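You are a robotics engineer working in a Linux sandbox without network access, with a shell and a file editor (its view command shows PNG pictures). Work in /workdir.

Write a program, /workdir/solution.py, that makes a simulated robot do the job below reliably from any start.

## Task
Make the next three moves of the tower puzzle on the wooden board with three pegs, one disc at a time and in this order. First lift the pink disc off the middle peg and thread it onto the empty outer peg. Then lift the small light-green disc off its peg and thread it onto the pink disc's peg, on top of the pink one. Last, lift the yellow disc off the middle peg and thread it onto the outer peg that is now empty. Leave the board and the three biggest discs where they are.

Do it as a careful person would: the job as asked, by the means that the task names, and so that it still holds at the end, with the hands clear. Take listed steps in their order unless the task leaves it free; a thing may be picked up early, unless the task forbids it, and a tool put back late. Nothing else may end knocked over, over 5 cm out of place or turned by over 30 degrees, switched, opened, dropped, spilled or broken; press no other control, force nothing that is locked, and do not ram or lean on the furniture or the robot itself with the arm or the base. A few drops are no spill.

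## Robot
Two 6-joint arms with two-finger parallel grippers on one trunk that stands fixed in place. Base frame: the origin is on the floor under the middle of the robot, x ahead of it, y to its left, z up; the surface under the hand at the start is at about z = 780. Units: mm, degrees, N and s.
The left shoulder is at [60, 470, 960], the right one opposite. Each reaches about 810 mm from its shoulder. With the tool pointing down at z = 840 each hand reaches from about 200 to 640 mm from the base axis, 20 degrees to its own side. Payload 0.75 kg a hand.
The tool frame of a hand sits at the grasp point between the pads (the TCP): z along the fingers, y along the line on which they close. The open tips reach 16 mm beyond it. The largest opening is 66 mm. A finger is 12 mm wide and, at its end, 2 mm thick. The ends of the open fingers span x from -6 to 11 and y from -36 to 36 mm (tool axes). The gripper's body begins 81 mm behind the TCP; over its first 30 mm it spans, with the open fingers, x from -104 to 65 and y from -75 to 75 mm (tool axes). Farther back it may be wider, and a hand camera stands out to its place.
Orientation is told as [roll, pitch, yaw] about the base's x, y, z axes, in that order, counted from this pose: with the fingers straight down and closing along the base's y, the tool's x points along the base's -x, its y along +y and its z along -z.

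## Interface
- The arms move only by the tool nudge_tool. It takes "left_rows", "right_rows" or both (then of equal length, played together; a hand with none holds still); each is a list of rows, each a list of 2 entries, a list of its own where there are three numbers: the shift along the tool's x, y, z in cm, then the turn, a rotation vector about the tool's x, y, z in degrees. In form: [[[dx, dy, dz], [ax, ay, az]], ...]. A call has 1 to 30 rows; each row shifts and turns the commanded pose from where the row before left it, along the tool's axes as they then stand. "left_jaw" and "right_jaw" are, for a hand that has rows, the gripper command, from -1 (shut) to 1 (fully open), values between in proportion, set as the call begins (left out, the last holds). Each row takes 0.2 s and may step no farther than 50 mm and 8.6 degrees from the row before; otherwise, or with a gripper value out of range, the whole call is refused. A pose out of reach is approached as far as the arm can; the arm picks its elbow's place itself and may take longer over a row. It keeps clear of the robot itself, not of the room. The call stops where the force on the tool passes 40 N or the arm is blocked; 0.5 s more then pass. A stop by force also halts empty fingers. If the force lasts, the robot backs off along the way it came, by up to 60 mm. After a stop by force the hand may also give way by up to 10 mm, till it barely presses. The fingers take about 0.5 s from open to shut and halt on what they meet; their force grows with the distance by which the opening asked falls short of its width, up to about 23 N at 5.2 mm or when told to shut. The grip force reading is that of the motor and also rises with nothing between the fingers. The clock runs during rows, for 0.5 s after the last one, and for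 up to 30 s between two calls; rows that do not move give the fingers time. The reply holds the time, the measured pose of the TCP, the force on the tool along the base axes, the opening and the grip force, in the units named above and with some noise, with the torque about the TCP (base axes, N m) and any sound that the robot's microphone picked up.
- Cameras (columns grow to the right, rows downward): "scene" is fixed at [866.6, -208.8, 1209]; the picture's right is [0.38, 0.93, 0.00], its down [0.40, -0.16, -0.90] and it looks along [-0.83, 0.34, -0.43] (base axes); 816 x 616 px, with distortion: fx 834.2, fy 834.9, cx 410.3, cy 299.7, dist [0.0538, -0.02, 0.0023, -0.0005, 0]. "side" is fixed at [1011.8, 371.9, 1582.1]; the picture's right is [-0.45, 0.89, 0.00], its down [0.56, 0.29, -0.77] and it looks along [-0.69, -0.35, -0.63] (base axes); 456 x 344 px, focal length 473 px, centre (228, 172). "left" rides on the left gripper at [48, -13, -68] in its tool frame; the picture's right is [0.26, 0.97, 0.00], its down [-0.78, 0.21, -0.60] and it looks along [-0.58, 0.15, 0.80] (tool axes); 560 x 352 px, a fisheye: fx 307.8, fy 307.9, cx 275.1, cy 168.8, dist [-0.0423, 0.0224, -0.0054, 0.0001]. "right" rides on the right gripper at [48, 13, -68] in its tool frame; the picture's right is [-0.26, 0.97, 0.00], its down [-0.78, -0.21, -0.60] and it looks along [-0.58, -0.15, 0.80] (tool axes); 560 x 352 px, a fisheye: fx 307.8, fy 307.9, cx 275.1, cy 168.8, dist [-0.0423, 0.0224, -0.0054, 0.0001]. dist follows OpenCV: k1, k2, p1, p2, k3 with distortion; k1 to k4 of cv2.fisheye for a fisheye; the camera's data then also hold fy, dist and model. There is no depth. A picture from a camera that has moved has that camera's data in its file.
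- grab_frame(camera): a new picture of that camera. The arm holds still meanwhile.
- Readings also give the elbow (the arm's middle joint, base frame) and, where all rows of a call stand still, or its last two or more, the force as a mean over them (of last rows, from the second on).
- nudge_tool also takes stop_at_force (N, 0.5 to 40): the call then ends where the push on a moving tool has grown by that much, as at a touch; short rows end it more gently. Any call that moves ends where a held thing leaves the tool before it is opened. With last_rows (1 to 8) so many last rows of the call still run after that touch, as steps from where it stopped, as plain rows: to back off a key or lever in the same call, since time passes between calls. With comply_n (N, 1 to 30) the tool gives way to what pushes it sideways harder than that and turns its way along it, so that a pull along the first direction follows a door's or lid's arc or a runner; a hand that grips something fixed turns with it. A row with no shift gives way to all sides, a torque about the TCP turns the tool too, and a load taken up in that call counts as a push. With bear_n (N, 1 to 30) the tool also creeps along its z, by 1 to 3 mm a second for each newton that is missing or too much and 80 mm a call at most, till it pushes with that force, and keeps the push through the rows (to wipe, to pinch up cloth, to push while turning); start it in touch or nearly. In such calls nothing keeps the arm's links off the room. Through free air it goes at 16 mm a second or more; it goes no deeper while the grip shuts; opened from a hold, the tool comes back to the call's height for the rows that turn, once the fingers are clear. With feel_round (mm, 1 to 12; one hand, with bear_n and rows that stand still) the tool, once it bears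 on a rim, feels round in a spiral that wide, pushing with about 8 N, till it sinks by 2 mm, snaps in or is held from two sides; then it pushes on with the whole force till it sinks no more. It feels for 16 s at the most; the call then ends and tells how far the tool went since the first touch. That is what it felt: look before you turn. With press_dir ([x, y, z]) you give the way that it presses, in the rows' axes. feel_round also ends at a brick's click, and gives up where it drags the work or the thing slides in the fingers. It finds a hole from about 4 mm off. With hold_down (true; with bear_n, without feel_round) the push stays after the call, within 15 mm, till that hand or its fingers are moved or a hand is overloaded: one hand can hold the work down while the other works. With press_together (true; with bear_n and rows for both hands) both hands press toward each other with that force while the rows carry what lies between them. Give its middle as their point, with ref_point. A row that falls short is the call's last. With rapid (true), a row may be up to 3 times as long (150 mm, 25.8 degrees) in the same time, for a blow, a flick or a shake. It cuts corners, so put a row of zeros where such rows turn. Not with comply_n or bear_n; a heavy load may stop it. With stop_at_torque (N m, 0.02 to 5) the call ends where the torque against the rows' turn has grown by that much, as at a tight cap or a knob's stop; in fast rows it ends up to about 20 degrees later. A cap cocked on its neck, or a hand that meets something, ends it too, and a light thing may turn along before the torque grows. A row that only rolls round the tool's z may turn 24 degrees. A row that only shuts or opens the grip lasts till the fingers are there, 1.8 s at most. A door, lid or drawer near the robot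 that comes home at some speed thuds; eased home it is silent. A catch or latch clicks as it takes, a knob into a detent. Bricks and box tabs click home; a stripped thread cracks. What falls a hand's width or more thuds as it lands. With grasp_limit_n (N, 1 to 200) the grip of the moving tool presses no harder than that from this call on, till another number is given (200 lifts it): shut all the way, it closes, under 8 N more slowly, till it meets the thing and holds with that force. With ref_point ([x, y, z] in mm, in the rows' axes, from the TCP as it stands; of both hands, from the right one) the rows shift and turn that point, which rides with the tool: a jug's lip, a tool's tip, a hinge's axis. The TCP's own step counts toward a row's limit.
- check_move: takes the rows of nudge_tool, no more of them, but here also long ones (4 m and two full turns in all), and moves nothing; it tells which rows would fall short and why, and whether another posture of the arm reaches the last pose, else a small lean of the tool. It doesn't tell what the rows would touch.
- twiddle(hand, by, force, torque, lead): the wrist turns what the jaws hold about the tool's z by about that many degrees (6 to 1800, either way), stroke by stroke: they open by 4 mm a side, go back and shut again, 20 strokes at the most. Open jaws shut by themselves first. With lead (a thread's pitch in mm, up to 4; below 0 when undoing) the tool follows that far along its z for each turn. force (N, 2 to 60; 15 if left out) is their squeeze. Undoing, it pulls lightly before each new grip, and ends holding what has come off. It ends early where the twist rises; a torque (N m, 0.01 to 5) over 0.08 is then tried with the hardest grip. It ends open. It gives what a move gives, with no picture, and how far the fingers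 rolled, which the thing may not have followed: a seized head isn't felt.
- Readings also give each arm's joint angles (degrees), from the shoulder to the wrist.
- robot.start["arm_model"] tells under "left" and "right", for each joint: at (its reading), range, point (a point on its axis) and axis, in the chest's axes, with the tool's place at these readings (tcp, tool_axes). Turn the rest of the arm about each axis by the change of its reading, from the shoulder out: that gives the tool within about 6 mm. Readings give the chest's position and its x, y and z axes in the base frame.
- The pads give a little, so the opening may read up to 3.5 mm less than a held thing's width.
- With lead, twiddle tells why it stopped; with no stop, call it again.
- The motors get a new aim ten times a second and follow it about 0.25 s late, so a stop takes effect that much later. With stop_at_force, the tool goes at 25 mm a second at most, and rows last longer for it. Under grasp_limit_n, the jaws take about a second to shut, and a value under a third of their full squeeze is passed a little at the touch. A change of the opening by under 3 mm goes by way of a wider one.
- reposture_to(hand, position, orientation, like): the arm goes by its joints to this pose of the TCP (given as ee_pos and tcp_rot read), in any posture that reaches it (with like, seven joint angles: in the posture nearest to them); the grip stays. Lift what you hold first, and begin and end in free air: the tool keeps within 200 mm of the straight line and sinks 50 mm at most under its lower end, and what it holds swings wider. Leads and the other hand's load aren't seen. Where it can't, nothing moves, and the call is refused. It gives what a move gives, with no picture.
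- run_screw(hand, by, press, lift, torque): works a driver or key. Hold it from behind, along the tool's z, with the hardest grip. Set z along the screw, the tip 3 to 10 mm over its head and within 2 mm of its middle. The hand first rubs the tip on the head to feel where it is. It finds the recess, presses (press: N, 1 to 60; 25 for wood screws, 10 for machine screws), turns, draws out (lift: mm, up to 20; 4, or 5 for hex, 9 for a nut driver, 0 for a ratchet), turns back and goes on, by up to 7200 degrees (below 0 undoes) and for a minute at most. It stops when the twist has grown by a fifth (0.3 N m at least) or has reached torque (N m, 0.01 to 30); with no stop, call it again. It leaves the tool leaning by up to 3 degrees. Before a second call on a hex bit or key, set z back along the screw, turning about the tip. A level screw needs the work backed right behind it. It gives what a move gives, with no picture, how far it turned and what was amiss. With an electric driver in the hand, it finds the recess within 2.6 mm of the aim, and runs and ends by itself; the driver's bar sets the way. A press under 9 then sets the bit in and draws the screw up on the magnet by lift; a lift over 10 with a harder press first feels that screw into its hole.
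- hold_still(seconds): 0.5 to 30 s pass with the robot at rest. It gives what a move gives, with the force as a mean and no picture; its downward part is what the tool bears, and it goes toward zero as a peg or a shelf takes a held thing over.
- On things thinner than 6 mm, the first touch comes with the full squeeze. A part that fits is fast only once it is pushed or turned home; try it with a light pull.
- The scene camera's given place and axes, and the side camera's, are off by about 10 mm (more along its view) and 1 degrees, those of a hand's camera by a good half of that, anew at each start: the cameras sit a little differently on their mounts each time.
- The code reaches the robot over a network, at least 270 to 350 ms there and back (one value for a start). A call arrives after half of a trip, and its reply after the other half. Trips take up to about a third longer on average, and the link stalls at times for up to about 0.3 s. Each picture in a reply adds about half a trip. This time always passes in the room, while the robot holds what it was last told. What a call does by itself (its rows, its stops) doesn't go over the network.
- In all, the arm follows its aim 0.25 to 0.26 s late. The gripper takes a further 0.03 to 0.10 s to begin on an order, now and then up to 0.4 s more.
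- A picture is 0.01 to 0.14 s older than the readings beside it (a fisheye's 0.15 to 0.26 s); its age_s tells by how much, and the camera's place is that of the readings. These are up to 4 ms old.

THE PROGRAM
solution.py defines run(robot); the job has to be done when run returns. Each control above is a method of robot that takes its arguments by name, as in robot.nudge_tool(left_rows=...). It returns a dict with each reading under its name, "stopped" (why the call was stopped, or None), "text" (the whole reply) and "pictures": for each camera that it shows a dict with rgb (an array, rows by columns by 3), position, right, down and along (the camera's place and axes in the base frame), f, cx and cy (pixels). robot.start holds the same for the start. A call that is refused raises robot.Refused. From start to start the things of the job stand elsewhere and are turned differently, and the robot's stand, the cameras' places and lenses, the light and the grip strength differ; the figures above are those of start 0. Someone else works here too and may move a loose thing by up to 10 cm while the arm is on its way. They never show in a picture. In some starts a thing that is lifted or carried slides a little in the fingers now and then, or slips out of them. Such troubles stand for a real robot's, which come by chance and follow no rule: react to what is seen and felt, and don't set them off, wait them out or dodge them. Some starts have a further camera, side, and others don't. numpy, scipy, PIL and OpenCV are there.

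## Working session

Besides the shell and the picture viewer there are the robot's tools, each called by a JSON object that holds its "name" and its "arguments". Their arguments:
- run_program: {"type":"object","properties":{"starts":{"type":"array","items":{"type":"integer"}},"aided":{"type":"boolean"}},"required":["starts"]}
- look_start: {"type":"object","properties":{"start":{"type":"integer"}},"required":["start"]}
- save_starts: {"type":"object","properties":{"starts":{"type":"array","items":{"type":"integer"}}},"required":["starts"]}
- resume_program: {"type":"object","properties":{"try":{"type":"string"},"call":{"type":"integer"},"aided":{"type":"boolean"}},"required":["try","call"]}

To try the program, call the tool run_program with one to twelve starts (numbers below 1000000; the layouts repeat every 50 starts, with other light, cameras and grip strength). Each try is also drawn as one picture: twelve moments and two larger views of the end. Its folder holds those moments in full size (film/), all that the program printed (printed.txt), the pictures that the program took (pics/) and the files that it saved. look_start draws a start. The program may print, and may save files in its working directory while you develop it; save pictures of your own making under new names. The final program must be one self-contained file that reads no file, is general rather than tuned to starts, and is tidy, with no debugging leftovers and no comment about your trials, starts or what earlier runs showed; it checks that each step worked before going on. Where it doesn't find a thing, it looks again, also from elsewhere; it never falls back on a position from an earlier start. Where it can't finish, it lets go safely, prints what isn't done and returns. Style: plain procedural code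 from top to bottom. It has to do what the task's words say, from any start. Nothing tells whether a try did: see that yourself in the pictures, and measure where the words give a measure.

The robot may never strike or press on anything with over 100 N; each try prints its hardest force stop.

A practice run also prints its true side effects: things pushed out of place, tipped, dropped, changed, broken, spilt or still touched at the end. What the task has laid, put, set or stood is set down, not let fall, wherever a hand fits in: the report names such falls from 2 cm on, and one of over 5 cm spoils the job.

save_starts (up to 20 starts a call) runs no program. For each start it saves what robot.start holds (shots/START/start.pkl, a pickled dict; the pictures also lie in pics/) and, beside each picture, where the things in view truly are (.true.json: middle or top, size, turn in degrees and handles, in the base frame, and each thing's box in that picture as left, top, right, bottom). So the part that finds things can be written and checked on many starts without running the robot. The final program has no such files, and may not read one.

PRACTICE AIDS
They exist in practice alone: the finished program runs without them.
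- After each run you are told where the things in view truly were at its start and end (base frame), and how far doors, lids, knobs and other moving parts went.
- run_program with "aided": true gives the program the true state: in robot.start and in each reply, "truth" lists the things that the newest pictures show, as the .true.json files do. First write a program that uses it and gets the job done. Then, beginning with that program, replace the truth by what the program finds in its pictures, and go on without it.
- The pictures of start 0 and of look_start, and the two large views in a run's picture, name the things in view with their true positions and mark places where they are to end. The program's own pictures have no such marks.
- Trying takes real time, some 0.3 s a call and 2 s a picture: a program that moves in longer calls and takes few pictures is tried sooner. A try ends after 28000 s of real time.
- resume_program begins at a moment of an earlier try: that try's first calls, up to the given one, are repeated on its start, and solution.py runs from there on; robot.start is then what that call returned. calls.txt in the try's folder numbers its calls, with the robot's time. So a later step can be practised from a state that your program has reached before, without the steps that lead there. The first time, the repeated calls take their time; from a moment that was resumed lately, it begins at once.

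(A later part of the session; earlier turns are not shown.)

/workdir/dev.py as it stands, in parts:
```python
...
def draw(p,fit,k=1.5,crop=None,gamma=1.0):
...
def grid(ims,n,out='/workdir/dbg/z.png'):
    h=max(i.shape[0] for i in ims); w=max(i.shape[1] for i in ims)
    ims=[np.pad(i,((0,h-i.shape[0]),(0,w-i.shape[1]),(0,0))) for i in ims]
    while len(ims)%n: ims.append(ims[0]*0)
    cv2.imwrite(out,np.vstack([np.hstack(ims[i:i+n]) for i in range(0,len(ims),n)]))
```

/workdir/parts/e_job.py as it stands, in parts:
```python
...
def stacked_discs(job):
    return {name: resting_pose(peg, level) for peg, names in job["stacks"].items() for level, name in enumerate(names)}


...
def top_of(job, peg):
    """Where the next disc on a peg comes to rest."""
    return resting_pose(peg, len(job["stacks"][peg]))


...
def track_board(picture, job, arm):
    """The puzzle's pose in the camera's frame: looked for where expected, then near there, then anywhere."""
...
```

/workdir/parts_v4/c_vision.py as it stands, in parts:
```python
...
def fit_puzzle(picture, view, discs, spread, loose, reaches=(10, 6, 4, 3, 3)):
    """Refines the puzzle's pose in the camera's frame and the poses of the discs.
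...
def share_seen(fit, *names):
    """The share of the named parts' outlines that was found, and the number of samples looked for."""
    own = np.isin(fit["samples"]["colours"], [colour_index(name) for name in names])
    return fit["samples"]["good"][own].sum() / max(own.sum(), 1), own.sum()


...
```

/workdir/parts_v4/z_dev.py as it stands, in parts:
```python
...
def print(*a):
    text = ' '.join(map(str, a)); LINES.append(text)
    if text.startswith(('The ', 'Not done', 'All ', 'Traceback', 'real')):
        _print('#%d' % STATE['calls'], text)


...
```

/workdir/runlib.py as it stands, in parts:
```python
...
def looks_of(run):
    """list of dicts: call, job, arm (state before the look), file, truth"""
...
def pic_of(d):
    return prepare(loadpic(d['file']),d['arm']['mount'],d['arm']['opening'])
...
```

```bash
cd /workdir && cat parts/e_job.py
```

```text
# ---------------------------------------------------------------- looking
# job holds what is known of the job: the board's pose, the stacks, a stray or a held disc with its
# pose in the hand, the arm that works and the rotation in which its hand is to be.

def upright(frame):
    """The nearest pose of a board that lies flat on the table."""
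    return pose(turn(UP * np.arctan2(frame[1, 0] - frame[0, 1], frame[0, 0] + frame[1, 1])),
                np.r_[frame[:2, 3], TABLE_Z + BOARD_THICK])


def stacked_discs(job):
    return {name: resting_pose(peg, level) for peg, names in job["stacks"].items() for level, name in enumerate(names)}


def lying_discs(job):
    return {**stacked_discs(job), **job["stray"]}


def top_of(job, peg):
    """Where the next disc on a peg comes to rest."""
    return resting_pose(peg, len(job["stacks"][peg]))


def room_view(robot, job, camera):
    """A new picture of a fixed camera with the puzzle's pose in it, or None if it does not show the puzzle."""
    if camera not in robot.start["pictures"]:
        return None
    picture = prepare(robot.grab_frame(camera=camera)["pictures"][camera])
    picture["view"] = find_puzzle(picture, camera_pose(picture), stacked_discs(job))
    return None if picture["view"] is None else picture


def place_board_roughly(robot, job):
    picture = room_view(robot, job, "scene") or room_view(robot, job, "side")
    if picture:
        job["board"] = upright(camera_pose(picture) @ picture["view"])


def hand_picture(robot, arm):
    """A picture of the hand's camera; the first few also tell how the camera sits on the hand."""
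    picture = robot.grab_frame(camera=arm["hand"])["pictures"][arm["hand"]]
    if len(arm["shots"]) < 6:
        arm["shots"].append((picture, arm["opening"]))
        arm["mount"] = measure_mount(arm["shots"], arm["stated_mount"])
    return prepare(picture, arm["mount"], arm["opening"])


def track_board(picture, job, arm):
    """The puzzle's pose in the camera's frame: looked for where expected, then near there, then anywhere."""
    camera, stacked = true_pose(arm) @ arm["mount"], stacked_discs(job)

    def fit_from(view, doubt):
        free = {job["held"]: inverse(arm["mount"] @ view) @ job["in_hand"]} if job["held"] else job["stray"]
        fit = fit_puzzle(picture, view, {**stacked, **free}, (doubt, 0.4 * doubt), dict.fromkeys(free, (6, 6, 8)))
        return fit if fit and (camera @ fit["view"])[2, 2] > np.cos(np.radians(15)) else None

    view = None
    if job["board"] is not None:
        expected, way = inverse(camera) @ job["board"], pose_miss(arm["read"], arm["read_when_seen"])
        doubt = min(2 + 0.03 * np.linalg.norm(way[:3]) + 0.1 * np.degrees(np.linalg.norm(way[3:])), 10)
        fit = fit_from(expected, doubt)
        if credit(fit, stacked) and share_seen(fit, "peg")[0] > (0.8 if doubt < 4 else 0.94):
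            return fit["view"]
        near = fit_from(search_view(picture, expected, stacked, 6.0, 3.0), 8)
        fits = [fit, near] + [fit_from(found["view"] @ pose(np.eye(3), UP * lift), 8)
                              for found in (fit, near) if found for lift in (-16, -8, 0, 8, 16)]
        view = best_view(fits, stacked)
    if view is None:
        view = find_puzzle(picture, camera, stacked)
        view = None if view is None else best_view([fit_from(view, 5)], stacked)
    return view


def note_board(job, arm, view):
    """Places the board beside the tool as seen, and notes by how much the arm's readings are off."""
    seen, read = inverse(arm["mount"] @ view), arm["read"]
    heading = upright(read @ inverse(seen))[:3, :3]
    if job["board"] is not None and angle_between(heading, job["board"]) < 9:
        heading = job["board"][:3, :3]
    job["board"] = upright(pose(heading, read[:3, 3] - heading @ seen[:3, 3]))
    tool = job["board"] @ seen
    arm["shift_error"], arm["turn_error"] = tool[:3, 3] - read[:3, 3], tool[:3, :3] @ read[:3, :3].T
    arm["read_when_seen"] = read


def look(robot, job):
    """Looks with the hand's camera and notes where the board, the tool and a held or stray disc are.

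    Gives the picture, with the puzzle's pose in it and with whether the board and the disc were seen.
    """
    arm = job["arm"]
    picture = hand_picture(robot, arm)
    view = track_board(picture, job, arm)
    picture.update(board_seen=view is not None, disc_seen=False)
    if view is not None:
        note_board(job, arm, view)
    if job["board"] is None:
        return picture
    picture["view"] = view = inverse(true_pose(arm) @ arm["mount"]) @ job["board"]
    if job["held"]:
        to_tool = arm["mount"] @ view
        share, frame = follow_disc(picture, view, stacked_discs(job), job["held"], inverse(to_tool) @ job["in_hand"])
        picture["disc_seen"] = share > 0.7 and np.linalg.norm(apply(to_tool, frame[:3, 3]) - GRIP_POINT) < 16
        if picture["disc_seen"]:
            job["in_hand"] = to_tool @ frame
    for name, frame in job["stray"].items():
        if in_picture(picture, project(picture, apply(view, frame[:3, 3])), 10):
            share, frame = follow_disc(picture, view, stacked_discs(job), name, frame)
            picture["disc_seen"] = share > 0.65
        if picture["disc_seen"]:
            job["stray"][name] = frame
    return picture


# ---------------------------------------------------------------- getting about and searching

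def work_point(job):
    return job["in_hand"][:3, 3] if job["held"] else GRIP_POINT


def where(job):
    """The held disc's middle, or the empty hand's grip point, in the puzzle's frame."""
    return apply(inverse(job["board"]) @ true_pose(job["arm"]), work_point(job))


def go(robot, job, point, step=8.0, tries=1):
    """Brings that middle or grip point to a point of the puzzle's frame. Gives why it was stopped, if so."""
    for _ in range(tries):
        stopped = move(robot, job["arm"], holding(job["rotation"], apply(job["board"], point), work_point(job)), step)
        if stopped or np.linalg.norm(where(job) - point) < 2:
            break
    return stopped


def rise(robot, arm, height):
    """Takes the tool straight up to a height in the base frame, unless it is there already."""
    for _ in range(3):
        now = true_pose(arm)
        if now[2, 3] < height - 6:
            move(robot, arm, pose(now[:3, :3], np.r_[now[:2, 3], height]), 20)


def park(robot, arm):
    """Takes a hand out to its own side, well above the table."""
    rise(robot, arm, 1000)
    move(robot, arm, pose(TOOL_DOWN, [330, arm["side"] * 420, 1060]), 40)


def look_over(robot, job, spot):
    """Looks at a spot of the table (base frame) from above, from as near to it as the hand can get."""
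    arm = job["arm"]
    rise(robot, arm, 960)
    aim = pose(leaning(18, 0), [max(spot[0] - 90, 160), spot[1], 985.0])
    while aim[0, 3] >= 160 and not joints_allow(arm, aim):
        aim[:2, 3] += 15 * unit((arm["points"][1] - aim[:3, 3])[:2])
    if np.linalg.norm((aim - true_pose(arm))[:3, 3]) > 25 or angle_between(aim, true_pose(arm)) > 8:
        move(robot, arm, aim, 40)
    return look(robot, job)


def survey(robot, job):
    """A picture of the whole board, sought where it seems to be and then elsewhere; None if there is none."""
    side = job["arm"]["side"]
    for spot in (None, None, (300, 0), (300, 170 * side), (300, -170 * side), (450, 0), None):
        if spot is not None or job["board"] is not None:
            picture = look_over(robot, job, job["board"][:2, 3] if spot is None else spot)
            if picture["board_seen"] and np.linalg.norm(where(job)[:2] - (-90, 0)) > 50:
                closer = look_over(robot, job, job["board"][:2, 3])
                return closer if closer["board_seen"] else picture
            if picture["board_seen"]:
                return picture
        place_board_roughly(robot, job)
    return None


def change_arm(robot, job, arm):
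    """Makes this arm the one that works, with the other out of its way. Tells whether it sees the board."""
    park(robot, next(other for other in job["arms"] if other is not arm))
    job["arm"] = arm
    return survey(robot, job) is not None


def forget_disc(job, name):
    job["stray"].clear()
    job["stacks"] = {peg: [other for other in names if other != name] for peg, names in job["stacks"].items()}


def spot_on_stack(picture, job, name):
    """Tells whether a picture of the board shows the disc on top of a stack, and notes it there if so."""
    shares = {peg: fit_disc(picture, picture["view"], stacked_discs(job), name, top_of(job, peg), (1, 0.5, 1))[0]
              for peg in job["stacks"]}
    peg = max(shares, key=shares.get)
    if shares[peg] > 0.6:
        job["stacks"][peg].append(name)
    return shares[peg] > 0.6


def find_disc(robot, job, name):
    """Looks for a disc on the pegs, then on the board and all round it. Tells whether it was found."""
    forget_disc(job, name)
    set_opening(robot, job["arm"], FULL_OPENING)
    picture = survey(robot, job)
    for spot in SEARCH_SPOTS if picture else ():
        if isinstance(spot, str):
            picture = room_view(robot, job, spot)
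        elif spot is not None:
            picture = look_over(robot, job, apply(job["board"], (*spot, 0)))
        if picture and picture.get("board_seen") and spot_on_stack(picture, job, name):
            return True
        frame = spot_stray(picture, picture["view"], stacked_discs(job), name) if picture else None
        if frame is not None:
            picture = look_over(robot, job, apply(job["board"], frame[:3, 3]))
            frame = spot_stray(picture, picture["view"], stacked_discs(job), name)
        if frame is not None:
            job["stray"][name] = frame
            return True
    return False


# ---------------------------------------------------------------- guided steps
# These give None if they worked, else a few words on what went wrong.

def has_disc(job):
    return bool(job["held"]) and job["arm"]["opening"] > DISC_THICK - 3


def on_peg(job):
    """The peg that passes through the held disc, or None."""
    return peg_near(where(job), 4) if where(job)[2] < PEG_HEIGHT - 3 else None


def disc_tilt(job, rotation):
    """By how many degrees the held disc is off the level with the hand in this rotation."""
    return np.degrees(np.arccos(min(abs(rotation[2, :3] @ job["in_hand"][:3, 2]), 1)))


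def set_down_point(job, rest):
    """Where the held disc's middle is, over its resting place, when it or a fingertip is about to touch."""
    tips = np.vstack([finger_corners(job["arm"]["opening"], side)[:4] for side in (-1, 1)]) - work_point(job)
    rim = (DISC_RADIUS[job["held"]] - DISC_ROUND) * np.sin(np.radians(disc_tilt(job, job["rotation"])))
    return rest + UP * max(rim, -np.min(tips @ job["rotation"][2]) - DISC_THICK / 2, 0.3)


def sees_enough(job, picture):
    """Whether a picture shows what the hand is steered by: the board, or a stray disc once that is near."""
    for frame in job["stray"].values():
        return picture["disc_seen"] or where(job)[2] > frame[2, 3] + 30
    return picture["board_seen"]


def step_to(robot, job, point, step=8.0, tries=1):
    """Goes to a point of the puzzle's frame, then looks at how things stand."""
    board = job["board"]
    stopped = go(robot, job, point, step, tries)
    for _ in range(2):
        if job["held"] and not has_disc(job):
            return "it slipped out of the fingers"
        picture = look(robot, job)
        if job["held"] and not picture["disc_seen"]:
            send(robot, job["arm"], [STILL])
        if sees_enough(job, picture) and (has_disc(job) or not job["held"]):
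            break
    else:
        return LOST_SIGHT
    if stopped:
        return f"the arm was stopped ({stopped})"
    if np.linalg.norm(apply(job["board"], point) - apply(board, point)) > 20 or angle_between(board, job["board"]) > 8:
        return BOARD_MOVED
    return None


def careful_step(robot, job, point):
    """A step along a peg. A disc that has turned in the fingers binds there and takes the board along."""
    arm = job["arm"]
    play, error = arm["play"].copy(), arm["shift_error"]
    trouble = step_to(robot, job, point)
    if has_disc(job) and disc_tilt(job, true_pose(arm)) > 8:
        arm["play"], board_raised = play, (error - arm["shift_error"])[2]
        if board_raised > 3:
            go(robot, job, where(job) - UP * board_raised)
        return "it has turned in the fingers"
    return trouble


def cross_over(robot, job, point):
    """Crosses over the pegs to above a point: the higher, the more the hand has to turn on the way.

    It stops a little short of a peg, for the camera to see more of it.
    """
    if angle_between(job["rotation"], true_pose(job["arm"])) > 100:
        look_over(robot, job, job["board"][:2, 3])
    higher = 0.15 * max(angle_between(job["rotation"], true_pose(job["arm"])) - 30, 0)
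    short = 0 if peg_near(point, 4) is None else 12 * unit((job["rotation"][:, 2] @ job["board"][:3, :3])[:2])
    return step_to(robot, job, np.r_[point[:2] - short, OVER_PEGS + higher], 30.0, 2)


def slide(robot, job, axis, height, stretch=28.0):
    """Moves up or down an upright axis to a height, with a look after each stretch."""
    way = np.sign(height - where(job)[2])
    for _ in range(10):
        now = where(job)[2]
        axis = next(iter(job["stray"].values()))[:3, 3] if job["stray"] else axis
        trouble = careful_step(robot, job, np.r_[axis[:2], now + (height - now) / (int(abs(height - now) / stretch) + 1)])
        if not trouble and not job["stray"] and np.linalg.norm((where(job) - axis)[:2]) > 7:
            trouble = "the hand has come off its line"
        if trouble or (height - where(job)[2]) * way < 4:
            return trouble
        if (where(job)[2] - now) * way < 1:
            break
    return "the hand makes no headway"


def settle(robot, job, point, sideways, height):
    """Goes to a point and corrects until the picture shows it within these bounds (mm), or nearly."""
    for attempt in range(7):
        trouble = careful_step(robot, job, point)
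        miss, slack = where(job) - point, 1 + 0.25 * attempt
        if trouble or (np.linalg.norm(miss[:2]) < sideways * slack and abs(miss[2]) < height * slack):
            return trouble
    return "the hand does not come to rest where it should"


# ---------------------------------------------------------------- the moves

def choose_hold(robot, job, name, target):
    """Settles which arm takes the disc and in which rotation."""
    def plan(arm):
        discs = lying_discs(job)
        frame = discs.pop(name)
        return plan_pick(arm, job["board"], discs, name, frame, top_of(job, target)[:3, 3])

    cost, rotation = plan(job["arm"])
    other = next(arm for arm in job["arms"] if arm is not job["arm"])
    if cost > 8 and plan(other)[0] + 8 < cost:
        rotation = plan(other)[1] if change_arm(robot, job, other) else None
    job["rotation"] = rotation
    return "neither arm can get at it" if rotation is None else None


def choose_level(job, lowest, on_the_spot=False):
    """Settles a rotation of the hand in which the held disc lies level and can go down to lowest."""
    present = true_pose(job["arm"])[:3, :3] if on_the_spot else None
    rotation = plan_put(job["arm"], job["board"], stacked_discs(job), job["held"], lowest, job["in_hand"], present=present)[1]
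    if rotation is None:
        return "it cannot be threaded as it is held"
    job["rotation"] = rotation
    return None


def pick_up(robot, job, name, target):
    """Comes down over the disc with open fingers and grips it."""
    def centre():
        return lying_discs(job)[name][:3, 3]

    trouble = choose_hold(robot, job, name, target)
    if trouble:
        return trouble
    set_opening(robot, job["arm"], grip_opening(name))
    # The short way up and down again shows the joints' dead bands before they matter.
    trouble = (cross_over(robot, job, centre()) or slide(robot, job, centre(), centre()[2] + 18, 45.0)
               or go(robot, job, centre() + 32 * UP, tries=3) or go(robot, job, centre() + 12 * UP)
               or settle(robot, job, centre() + 0.5 * UP, 1.2, 0.9))
    if trouble:
        return trouble
    set_opening(robot, job["arm"], 0.0)
    if abs(job["arm"]["opening"] - 2 * DISC_RADIUS[name] + 1) > 5:
        return "the fingers did not close on it"
    job.update(held=name, in_hand=inverse(true_pose(job["arm"])) @ job["board"] @ lying_discs(job)[name])
    forget_disc(job, name)
    look(robot, job)
    return None


def lift_clear(robot, job):
    """Lifts the held disc straight up, off its peg if it is on one, till it is over the pegs."""
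    centre, peg = where(job), on_peg(job)
    if peg is None:
        rise(robot, job["arm"], job["board"][2, 3] + OVER_PEGS + 10)
        return None
    return go(robot, job, peg_foot(peg) + UP * (centre[2] + 6)) or slide(robot, job, peg_foot(peg), OVER_PEGS)


def thread(robot, job, target):
    """Carries the held disc from wherever it is over to a peg, threads it on and brings it down to rest."""
    foot, rest, peg = peg_foot(target), top_of(job, target)[:3, 3], on_peg(job)
    trouble = None
    if peg is not None and disc_tilt(job, true_pose(job["arm"])) > 6:
        trouble = choose_level(job, rest if peg == target else where(job), True) or careful_step(robot, job, where(job))
    if peg != target:
        trouble = (trouble or lift_clear(robot, job)
                   or choose_level(job, rest) or cross_over(robot, job, foot)
                   or choose_level(job, rest, True) or settle(robot, job, foot + UP * (PEG_HEIGHT + 14), 1.0, 3.0)
                   or slide(robot, job, foot, PEG_HEIGHT - 8)
                   or (None if on_peg(job) == target else "it has missed the peg"))
    if not trouble and where(job)[2] > rest[2] + 14:
        trouble = slide(robot, job, foot, rest[2] + 10, 30.0)
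    return trouble or settle(robot, job, set_down_point(job, rest), 2.5, 1.2)


def lay_aside(robot, job):
    """Lowers the held disc: down its peg if it is on one, else onto the table beside the board."""
    if on_peg(job) is not None:
        go(robot, job, set_down_point(job, top_of(job, on_peg(job))[:3, 3]), tries=2)
        return
    rests = [np.r_[spot, DISC_THICK / 2 - BOARD_THICK + 1] for spot in FREE_SPOTS]
    holds = [plan_put(job["arm"], job["board"], stacked_discs(job), job["held"], rest, job["in_hand"], 15, 60)
             for rest in rests]
    best = np.argmin([cost for cost, _ in holds])
    job["rotation"] = leaning(20, 0) if holds[best][1] is None else holds[best][1]
    lift_clear(robot, job)
    cross_over(robot, job, rests[best])
    for above in (90, 30, 0):
        if has_disc(job):
            step_to(robot, job, set_down_point(job, rests[best]) + UP * above, tries=2)


def let_go(robot, job, name):
    """Opens the fingers just wide enough and takes the hand straight up, over the pegs."""
    set_opening(robot, job["arm"], grip_opening(name))
    job["held"] = None
    rise(robot, job["arm"], job["board"][2, 3] + OVER_PEGS + 5)


def try_move(robot, job, name, target):
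    """Takes a disc to a peg. What goes wrong is made good in the same hold, or else the disc is laid aside."""
    trouble = pick_up(robot, job, name, target) or thread(robot, job, target)
    for retries_left in range(RETRIES, -1, -1):
        if trouble:
            print(f"The {name} disc: {trouble}.")
        if not (trouble and has_disc(job)):
            break
        if trouble in (LOST_SIGHT, BOARD_MOVED) and (retries_left or on_peg(job) is None):
            survey(robot, job)
        if retries_left:
            trouble = thread(robot, job, target)
        else:
            lay_aside(robot, job)
    let_go(robot, job, name)
    return trouble


def make_move(robot, job, name, target):
    """Tries until the disc is seen to lie on its peg."""
    trouble = None
    for attempts_left in range(ATTEMPTS, -1, -1):
        if not find_disc(robot, job, name):
            return "it is nowhere to be seen"
        if name in job["stacks"][target]:
            return None
        if attempts_left:
            trouble = try_move(robot, job, name, target)
    return trouble or "it does not get onto its peg"


def run(robot):
    job = {"stacks": {peg: list(names) for peg, names in FIRST_STACKS.items()}, "stray": {}, "held": None, "board": None,
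           "arms": [new_arm(robot.start, hand) for hand in ("left", "right")]}
    place_board_roughly(robot, job)
    left_first = job["board"] is not None and apply(job["board"], peg_foot(0.5))[1] > 0
    if not change_arm(robot, job, job["arms"][0 if left_first else 1]):
        print("Not done: the puzzle is nowhere to be seen, so no disc was moved.")
        return
    for number, (name, target) in enumerate(MOVES):
        trouble = make_move(robot, job, name, target)
        if trouble:
            print(f"Not done: {', '.join(disc for disc, _ in MOVES[number:])}. The {name} disc: {trouble}.")
            break
    else:
        print("All three moves are made.")
    park(robot, job["arm"])
```

```bash
cd /workdir && cat show.py && cat parts/z_dev.py | head -150 && ls runs | tail -12
```

```text
exec(open('/workdir/runlib.py').read())
ims=[]
for a in sys.argv[1:]:
    run,calls=a.split(':'); calls=[int(c) for c in calls.split(',')]
    for d in looks_of(glob.glob('runs/'+run)[-1]):
        if d['call'] in calls:
            p=pic_of(d); v=track_board(p,d['job'],d['arm'])
            fit=fit_at(p,d,predicted(d),(10,6,4,3,3)) if v is None else fit_at(p,d,v)
            im=draw(p,fit,1.15,gamma=0.75); cv2.putText(im,'%s #%d %s'%(run,d['call'],'ok' if v is not None else 'NO'),(5,395),0,0.6,(255,255,0),2); ims.append(im)
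grid(ims,3)


import pickle, time, traceback, copy
np.set_printoptions(precision=1, suppress=True, linewidth=200)
LOG = []
STATE = {"truth": "", "calls": 0}
_look, _go, _run, _track, _follow, _pick, _put, _set, _mm, _room, _spot, _fp = look, go, run, track_board, follow_disc, plan_pick, plan_put, set_opening, measure_mount, room_view, spot_stray, fit_puzzle
_print = print
LINES = []


def print(*a):
    text = ' '.join(map(str, a)); LINES.append(text)
    if text.startswith(('The ', 'Not done', 'All ', 'Traceback', 'real')):
        _print('#%d' % STATE['calls'], text)


def snap(job, arm):
    return ({k: copy.deepcopy(v) for k, v in job.items() if k not in ("arm", "arms")},
            {k: copy.deepcopy(v) for k, v in arm.items() if k != "shots"})


def fit_puzzle(*a, **k):
    STATE["fit"] = _fp(*a, **k); STATE["fits"] = STATE.get("fits", 0) + 1
    return STATE["fit"]


def track_board(picture, job, arm):
    LOG.append(("look", snap(job, arm), STATE["calls"]))
    STATE["fits"] = 0
    view = _track(picture, job, arm)
    f = STATE["fit"]
    STATE["q"] = "n%d " % STATE["fits"] + ("none" if f is None else "q%.2f p%.2f/%d" % (f["samples"]["good"].mean(), *share_seen(f, "peg")))
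    return view


def follow_disc(*a):
    r = _follow(*a); STATE["disc"] = r
    return r


def look(robot, job):
    arm = job["arm"]
    STATE["disc"] = None
    before = None if job["board"] is None else apply(inverse(job["board"]) @ true_pose(arm), GRIP_POINT)
    p = _look(robot, job)
    text = "  #%d %s%s" % (STATE["calls"], "" if p["board_seen"] else "NOBOARD ", STATE["q"])
    if before is not None:
        text += " at%s d%s" % (where(job), apply(inverse(job["board"]) @ true_pose(arm), GRIP_POINT) - before)
    if STATE["disc"]:
        s, f = STATE["disc"]
        text += " D%.2f%s tilt%s" % (s, "" if p["disc_seen"] else "!", np.degrees(np.arcsin(f[:2, 2])))
        text += " hand%s w%.1f" % ((arm["mount"] @ p["view"] @ f)[:3, 3], arm["opening"]) if job["held"] else " stray%s" % f[:3, 3]
    print(text, STATE["truth"]); STATE["truth"] = ""
    return p


def go(robot, job, point, *a, **k):
    r = _go(robot, job, point, *a, **k)
    print("go", point, where(job) - point, r or "")
    return r


def describe(r):
    return "none" if r is None else "lean %.0f heading %.0f roll %.0f" % (np.degrees(np.arccos(-r[2, 2])), np.degrees(np.arctan2(-r[0, 1], r[1, 1])), np.degrees(np.arcsin(r[2, 1])))


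def plan_pick(arm, board, discs, name, *a):
    r = _pick(arm, board, discs, name, *a)
    print("PLAN pick", name, arm["hand"], "%.1f" % r[0], describe(r[1]), "board", board[:2, 3], "err", arm["shift_error"][2].round(1), np.degrees(turn_of(arm["turn_error"])))
    return r


def plan_put(*a, **k):
    r = _put(*a, **k)
    if "most_tilt" not in k:
        print("PLAN put %.1f" % r[0], describe(r[1]))
    return r


def set_opening(robot, arm, opening):
    _set(robot, arm, opening); r = LOG[-1][2]
    print("jaw %.1f -> %.1f" % (opening, arm["opening"]), r[arm["hand"] + "_gripper_force"], "t", r["clock"])


def measure_mount(shots, stated):
    r = _mm(shots, stated)
    if len(shots) in (2, 6):
        print("mount", r[:3, 3] - stated[:3, 3])
    return r


def room_view(robot, job, camera):
    r = _room(robot, job, camera)
    b = None if r is None else camera_pose(r) @ r["view"]
    print("room", camera, None if r is None else (b[:2, 3], np.degrees(turn_of(b[:3, :3]))[2].round(1)), STATE["truth"]); STATE["truth"] = ""
    return r


def spot_stray(picture, view, discs, name):
    r = _spot(picture, view, discs, name)
    print("SPOT", name, None if r is None else (r[:3, 3], r[:3, 2]))
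    return r


class Proxy:
    def __init__(self, robot):
        self.robot, self.start, self.Refused, self.last = robot, robot.start, robot.Refused, {}
        self.note(robot.start)

    def note(self, r):
        for t in r.get("truth") or []:
            if t["name"] in ("wooden peg board", "pink disc", "small green disc", "yellow disc"):
                v = (tuple(t["centre"]), t.get("tilt"), t["yaw"] if "board" in t["name"] else "")
                if self.last.get(t["name"]) != v:
                    STATE["truth"] += " %s(%d,%d,%d)/%s%s" % (t["name"][0].upper(), *v[0], v[1], v[2])
                self.last[t["name"]] = v

    def __getattr__(self, name):
        def call(**kw):
            r = getattr(self.robot, name)(**kw)
            STATE["calls"] += 1
            LOG.append((name, kw, {k: v for k, v in r.items() if k != "pictures"}))
            if name == "grab_frame":
                self.note(r)
            odd = [l for l in r["text"].split("\n") if not l.startswith(("clock", "left", "right", "chest", "taken"))]
            if r.get("stopped") or odd:
                print("  !! #%d" % STATE["calls"], name, r.get("stopped"), odd)
            return r
        return call


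def run(robot):
    t = time.time()
    try:
        _run(Proxy(robot))
    except Exception:
        print(traceback.format_exc())
    print("real time %.0f" % (time.time() - t))
    pickle.dump(LOG, open("log.pkl", "wb"))
    open("trace.txt", "w").write("\n".join(LINES) + "\n")
012_start21
013_start5
014_start5
015_start21
016_start10
016_start14
016_start2
016_start21
016_start3
016_start60
016_start64
016_start7
```

```bash
cd /workdir && d=$(ls -d runs/016*start64); ls $d | head; grep -n "SPOT\|STACK\|FIND" $d/trace.txt | head -30
```

```text
calls.txt
film
film.png
log.pkl
pics
printed.txt
solution.py
trace.txt
57:SPOT light-green None
59:SPOT light-green None
61:SPOT light-green None
```

```bash
cd /workdir && sed -n 1,110p runs/016_start64/trace.txt | cut -c1-190
```

```text
room scene (array([328.6,  72.1]), np.float64(-2.2))  P(309,75,861)/0 S(306,7,800)/0 Y(310,75,846)/0 W(309,75,852)/0-92.0
mount [-2.7  7.5  1.8]
  #5 n12 q0.99 p0.99/136 at[-68.1 -18.2 185.2] d[ 23.2 -13.1   3.6] 
jaw 66.0 -> 65.9 0.0 t 11.9
  #8 n1 q0.94 p0.95/130 at[-91.7  -0.7 178.4] d[-0.   1.1 -1.7] 
PLAN pick pink left 5.4 lean 40 heading -0 roll 0 board [306.9  84.9] err 1.9 [ 0.3 -4.7 -2.3]
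jaw 49.2 -> 49.1 0.0 t 17.1
go [-12.   -0.5 157.8] [0.5 0.6 1.3] 
  #11 n1 q1.00 p1.00/96 at[-15.6  -5.3 163.7] d[-4.1 -5.5  4.6] 
go [  0.    0.  125.3] [ 0.9  0.6 -0.1] 
  #13 n1 q1.00 p1.00/188 at[  0.3  -0.5 124.6] d[-0.6 -1.1 -0.6] 
go [ 0.   0.  86.9] [ 0.6 -0.9 -0.6] 
mount [-2.7  7.6  1.8]
  #15 n1 q0.99 p0.99/236 at[-0.4 -1.7 85.2] d[-1.  -0.8 -1. ] 
go [  0.    0.  100.9] [ 0.7 -0.3  0.1] 
go [ 0.   0.  80.9] [-0.3 -0.   0.7] 
go [ 0.   0.  69.4] [ 1.6  0.7 -0.6] 
  #20 n1 q0.99 p1.00/228 at[ 1.2  0.3 68.4] d[-0.4 -0.4 -0.4] 
go [ 0.   0.  69.4] [ 1.4  1.9 -0.2] 
  #22 n1 q0.99 p1.00/235 at[ 1.4  1.8 69.3] d[-0.  -0.1  0.2] 
go [ 0.   0.  69.4] [-0.9 -1.2  0.8] 
  #24 n1 q0.99 p1.00/232 at[-0.9 -1.  70.1] d[ 0.   0.2 -0. ] 
jaw 0.0 -> 37.9 6.1 t 41.1
  #26 n1 q0.99 p0.99/238 at[ 0.9 -1.6 69.4] d[-0.2  0.5  0.2] D1.00 tilt[-1.  -0.1] hand[ 4.9  0.1 14. ] w37.9  P(310,73,862)/0 S(306,6,800)/0 Y(310,74,846)/0 W(309,74,852)/0-92.0
go [ 0.   0.  75.4] [ 0.5 -0.7  0.6] 
go [  0.    0.  103.2] [-0.5  0.8 -0. ] 
  #29 n1 q1.00 p0.99/197 at[  0.5   1.7 104.1] d[1.1 0.9 0.8] D1.00 tilt[-0.9 -0.7] hand[ 5.   0.1 13.8] w37.9  P(310,76,896)/1
go [  0.   0. 131.] [-0.5 -0.3 -0.1] 
  #31 n1 q1.00 p1.00/132 at[ -0.2   0.2 131.4] d[0.4 0.5 0.5] D1.00 tilt[-1.1 -0.8] hand[ 5.1  0.  13.7] w37.9  P(309,75,924)/1
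go [  0.    0.  157.8] [-0.9  0.2 -0.3] 
  #33 n1 q0.99 p1.00/75 at[  0.1   1.  157.8] d[0.8 0.8 0.4] D0.99 tilt[-1.2 -0.8] hand[ 5.   0.1 13.9] w37.9  P(309,76,950)/1
PLAN put 3.8 lean 39 heading -15 roll -1
go [-11.7  70.8 157.8] [ 1.5  0.3 -1.9] 
  #36 n1 q0.99 p1.00/82 at[-11.1  71.5 154.9] d[-0.8  0.3 -1.1] D0.97 tilt[ 0.5 -0.8] hand[ 5.   0.  13.8] w37.8  P(301,146,947)/1
PLAN put 3.6 lean 39 heading -15 roll -1
go [  0.   68.  146.8] [-0.1 -0.6  0.8] 
  #38 n1 q0.99 p1.00/77 at[ -0.8  67.1 147.3] d[-0.7 -0.4 -0.3] D0.97 tilt[-0.  -0.1] hand[ 5.   0.  13.7] w37.8  P(311,142,940)/1
go [  0.   68.  146.8] [0.1 0.2 0.5] 
  #40 n1 q0.99 p1.00/71 at[  0.2  68.1 147.4] d[ 0.1 -0.1  0.1] D0.97 tilt[-0.  -0.1] hand[ 5.   0.  13.7] w37.8  P(312,143,940)/1
go [  0.   68.  124.8] [0.3 0.6 0.5] 
  #42 n1 q0.99 p1.00/97 at[ -0.9  67.9 125.3] d[-1.1 -0.6  0. ] D0.97 tilt[ 0.6 -0.2] hand[ 5.   0.  13.7] w37.8  P(311,142,917)/1
go [ 0.  68.  98.4] [ 1.2 -0.   0.3] 
  #44 n1 q1.00 p1.00/152 at[ 0.  67.2 97.3] d[-1.2 -0.7 -1.5] D0.98 tilt[-0.1  0.1] hand[ 5.   0.  13.7] w37.8  P(311,142,889)/0 Y(309,74,846)/0
go [ 0.  68.  70.7] [0.6 0.1 0.4] 
  #46 n1 q0.99 p1.00/174 at[-0.4 67.5 70.2] d[-1.  -0.7 -0.9] D0.97 tilt[-0.  -0.1] hand[ 5.   0.  13.7] w37.8  P(311,142,862)/0
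go [ 0.  68.  43.9] [ 0.2  0.4 -0.1] 
  #48 n1 q0.99 p1.00/136 at[-1.6 67.5 43.1] d[-1.7 -0.9 -0.8] D0.98 tilt[0.2 0.1] hand[ 5.   0.  13.6] w37.8  P(310,142,835)/0
go [ 0.  68.  17.6] [ 0.2 -0.2 -0.6] 
  #50 n1 q0.99 p1.00/88 at[-0.3 67.5 15.6] d[-1.1 -0.2 -1.1] D1.00 tilt[-1.  0.] hand[ 4.6  0.1 14.3] w37.8  P(310,142,808)/0 Y(309,73,846)/0
go [ 0. 68.  8.] [1.1 0.9 0.7] 
  #52 n1 q0.98 p1.00/86 at[ 0.  68.6  8.2] d[-0.7 -0.3 -0.5] D0.95 tilt[-1.4 -0.2] hand[ 4.8  0.1 14. ] w37.8  P(311,143,801)/1
jaw 49.2 -> 48.9 0.1 t 75.9
jaw 66.0 -> 65.8 0.1 t 80.6
  #57 n1 q0.89 p0.94/139 at[-82.    2.8 182.1] d[13.   8.4  2.4]  P(311,143,800)/0
jaw 66.0 -> 65.8 0.1 t 85.0
  #59 n1 q0.99 p0.99/138 at[-81.9   2.3 182.5] d[-0.1  0.5 -0.2] 
SPOT light-green None
room scene (array([328.5,  70.9]), np.float64(-1.9)) 
SPOT light-green None
room side (array([297.8,  62.8]), np.float64(-2.4)) 
SPOT light-green None
  #63 n1 q0.98 p0.97/118 at[-88.1 118.8 183.1] d[2.4 2.  0.1] 
PLAN pick light-green left 2.5 lean 40 heading 30 roll 0 board [303.7  82.6] err 3.0 [ 0.9 -4.7 -2.7]
jaw 44.4 -> 44.0 0.1 t 94.3
go [-10.2 -74.4 158.9] [-0.9  0.7 -2.7] 
  #67 n1 q0.98 p1.00/132 at[-17.1 -76.2 158.6] d[-6.  -2.5  2.5] 
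go [  0.  -68.  114.3] [-0.   1.1 -1.9] 
  #69 n1 q0.95 p0.99/154 at[  1.  -68.2 112.5] d[ 1.1 -1.3  0.1] 
go [  0.  -68.   69.1] [0.7 0.4 0.1] 
  #71 n1 q0.99 p1.00/179 at[  0.2 -68.7  68.9] d[-0.4 -1.1 -0.3] 
go [  0.  -68.   25.6] [ 0.2 -0.2  0.2] 
  #73 n1 q0.94 p0.99/113 at[  0.  -68.6  25.3] d[-0.2 -0.4 -0.5] 
go [  0.  -68.   39.6] [-0.1 -0.8 -1.1] 
go [  0.  -68.   19.6] [-0.1 -0.5  1.6] 
go [  0.  -68.    8.2] [ 0.3 -2.   1.9] 
  #79 n1 q0.82 p0.95/84 at[  0.5 -70.4  10. ] d[ 0.2 -0.4 -0.1] 
go [  0.  -68.    8.2] [ 0.9  0.9 -0.4] 
  #81 n1 q0.78 p0.94/81 at[  0.9 -67.2   7.5] d[ 0.  -0.1 -0.3] 
jaw 0.0 -> 33.9 6.2 t 121.6
  #83 n1 q0.78 p0.96/83 at[  0.1 -67.8   7.7] d[ 0.1 -0.2 -0.1] D0.96 tilt[-0.9 -0.5] hand[ 6.7  0.1 10.5] w33.9 
go [  0.  -68.   13.7] [-0.1  0.7 -0.8] 
go [  0.  -68.   37.1] [-0.1  1.  -1.5] 
  #86 n1 q0.98 p0.97/120 at[  0.4 -66.3  36. ] d[0.1 0.1 0.5] D0.98 tilt[-0.9  0. ] hand[ 6.2  0.4 11. ] w33.9  S(306,7,829)/0 Y(309,74,846)/0 W(308,75,852)/0-92.0
go [  0.  -68.   60.4] [ 0.   0.8 -0.4] 
  #88 n1 q0.98 p0.99/143 at[ -0.6 -67.1  60.4] d[-0.2  0.3  0.3] D0.93 tilt[-0.9  0.4] hand[ 6.5  0.4 10.7] w33.9  S(305,7,853)/0
go [  0.  -68.   84.7] [-0.1 -0.   0.2] 
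  #90 n1 q0.99 p0.99/142 at[ -0.1 -67.9  86. ] d[0.3 0.5 0.9] D0.96 tilt[-0.6  0.1] hand[ 6.7  0.2 10.3] w33.9  S(306,6,878)/0
go [  0.  -68.  109.9] [ 0.   0.6 -0.6] 
  #92 n1 q0.95 p1.00/135 at[ -0.1 -67.3 109. ] d[-0.1  0.2 -0.3] D0.98 tilt[-0.6 -0. ] hand[ 6.8  0.1 10.2] w33.9  S(306,7,901)/0
go [  0.  -68.  133.4] [-1.1  0.   0.5] 
  #94 n1 q0.98 p0.99/132 at[ -1.2 -67.4 134.2] d[-0.2  0.5  0.3] D0.97 tilt[-0.9 -0.3] hand[ 6.7  0.1 10.3] w33.9  S(304,7,926)/0
go [  0.  -68.  157.8] [-0.6 -1.   0.8] 
  #96 n1 q0.97 p0.99/145 at[ -0.6 -68.3 158.7] d[-0.1  0.7  0.2] D0.97 tilt[-1.  -0.2] hand[ 6.7  0.1 10.4] w33.9  S(305,6,951)/0
PLAN put 2.5 lean 39 heading -15 roll 0
go [-11.7  70.6 160.1] [-0.9  2.1 -3.6] 
  #99 n1 q1.00 p1.00/90 at[-13.5  69.5 155.6] d[-1.  -3.2 -1. ] D1.00 tilt[ 1.3 -1.3] hand[ 6.5  0.1 10.5] w33.9  S(297,145,948)/3
PLAN put 1.9 lean 39 heading -15 roll 0
go [  0.   68.  146.8] [-0.2  1.7 -0.9] 
  #101 n1 q1.00 p1.00/77 at[ -0.7  68.9 146. ] d[-0.6 -0.8  0.1] D1.00 tilt[ 0.4 -0.7] hand[ 6.5  0.1 10.5] w33.9  S(310,144,938)/2
go [  0.   68.  146.8] [ 0.7 -2.   2.5] 
  #103 n1 q1.00 p1.00/73 at[  0.1  65.7 149.4] d[-0.7 -0.2  0.1] D1.00 tilt[-0.5  0.6] hand[ 6.5  0.1 10.6] w33.9  S(310,140,942)/1
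go [  0.   68.  146.8] [ 0.2  1.3 -0.1] 
  #105 n1 q1.00 p1.00/71 at[  0.4  69.4 146.7] d[0.2 0.1 0. ] D1.00 tilt[ 0.1 -0.1] hand[ 6.5  0.1 10.6] w33.9  S(311,144,939)/1
go [  0.   68.  124.8] [1.2 0.7 0.1] 
  #107 n1 q1.00 p1.00/96 at[  0.2  67.7 124.5] d[-1.  -0.9 -0.4] D1.00 tilt[ 0.1 -0. ] hand[ 6.5  0.1 10.5] w33.9  S(311,142,916)/1
go [  0.   68.  101.6] [ 0.1 -0.1 -0. ] 
  #109 n1 q1.00 p1.00/151 at[ -1.1  67.2 101. ] d[-1.1 -0.6 -0.7] D1.00 tilt[ 0.8 -0.2] hand[ 6.6  0.1 10.5] w33.9  S(309,142,893)/1
go [ 0.  68.  78.3] [ 0.2  0.1 -0.1] 
  #111 n1 q1.00 p0.99/176 at[-1.4 67.6 76.8] d[-1.6 -0.4 -1.4] D1.00 tilt[-1.1  0.4] hand[ 6.5  0.1 10.5] w33.9  S(309,142,869)/1 Y(308,74,846)/0 W(308,74,852)/0-92.0
go [ 0.  68.  54.9] [0.2 0.1 0.5] 
```

```bash
cd /workdir && cat runlib.py | head -60; cat > t4.py <<'E'
exec(open('/workdir/runlib.py').read())
run=sys.argv[1]; name=sys.argv[2]; calls=[int(c) for c in sys.argv[3].split(',')]
ims=[]
for d in looks_of(glob.glob('runs/'+run)[-1]):
    if d['call'] in calls:
        p=pic_of(d); v=track_board(p,d['job'],d['arm']); job=d['job']
        for peg in (-1,0,1):
            fit=fit_puzzle(p,v,{**stacked_discs(job),name:top_of(job,peg)},(0.01,0.001),{name:(1,0.5,1)})
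            print(d['call'],peg,share_seen(fit,name))
            if peg==-1: ims.append(draw(p,fit,1.7,gamma=0.75))
grid(ims,2)
E
python3 t4.py '016_start64' light-green 59,63
```

```text
exec(open('/workdir/dev.py').read())
def looks_of(run):
    """list of dicts: call, job, arm (state before the look), file, truth"""
    L=pickle.load(open(run+'/log.pkl','rb'))
    pics=sorted(glob.glob(run+'/pics/*.png'))
    pics=[p for p in pics if not os.path.basename(p).startswith('000')]
    out=[];k=-1;truth=None
    for e in L:
        if e[0]=='grab_frame': k+=1; truth=e[2].get('truth')
        if e[0]=='look':
            out.append(dict(call=e[2],job=e[1][0],arm=e[1][1],file=pics[k],truth=truth))
    last={}
    for d in out:
        arm=d['arm']; arm.setdefault('read_when_seen',last.get(arm['hand'],np.eye(4))); last[arm['hand']]=arm['read']
    return out
def pic_of(d):
    return prepare(loadpic(d['file']),d['arm']['mount'],d['arm']['opening'])
def fit_at(p,d,view,reaches=(3,)):
    job,arm=d['job'],d['arm']
    free={job['held']:inverse(arm['mount']@view)@job['in_hand']} if job['held'] else job['stray']
    return fit_puzzle(p,view,{**stacked_discs(job),**free},(5,2),dict.fromkeys(free,(6,6,8)),reaches)
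def predicted(d): return inverse(true_pose(d['arm'])@d['arm']['mount'])@d['job']['board']
59 -1 (np.float64(1.0), np.int64(11))
59 0 (np.float64(0.0), np.int64(29))
59 1 (np.float64(0.0), np.int64(24))
63 -1 (np.float64(1.0), np.int64(13))
63 0 (np.float64(0.0), np.int64(23))
63 1 (np.float64(0.0), np.int64(25))
```

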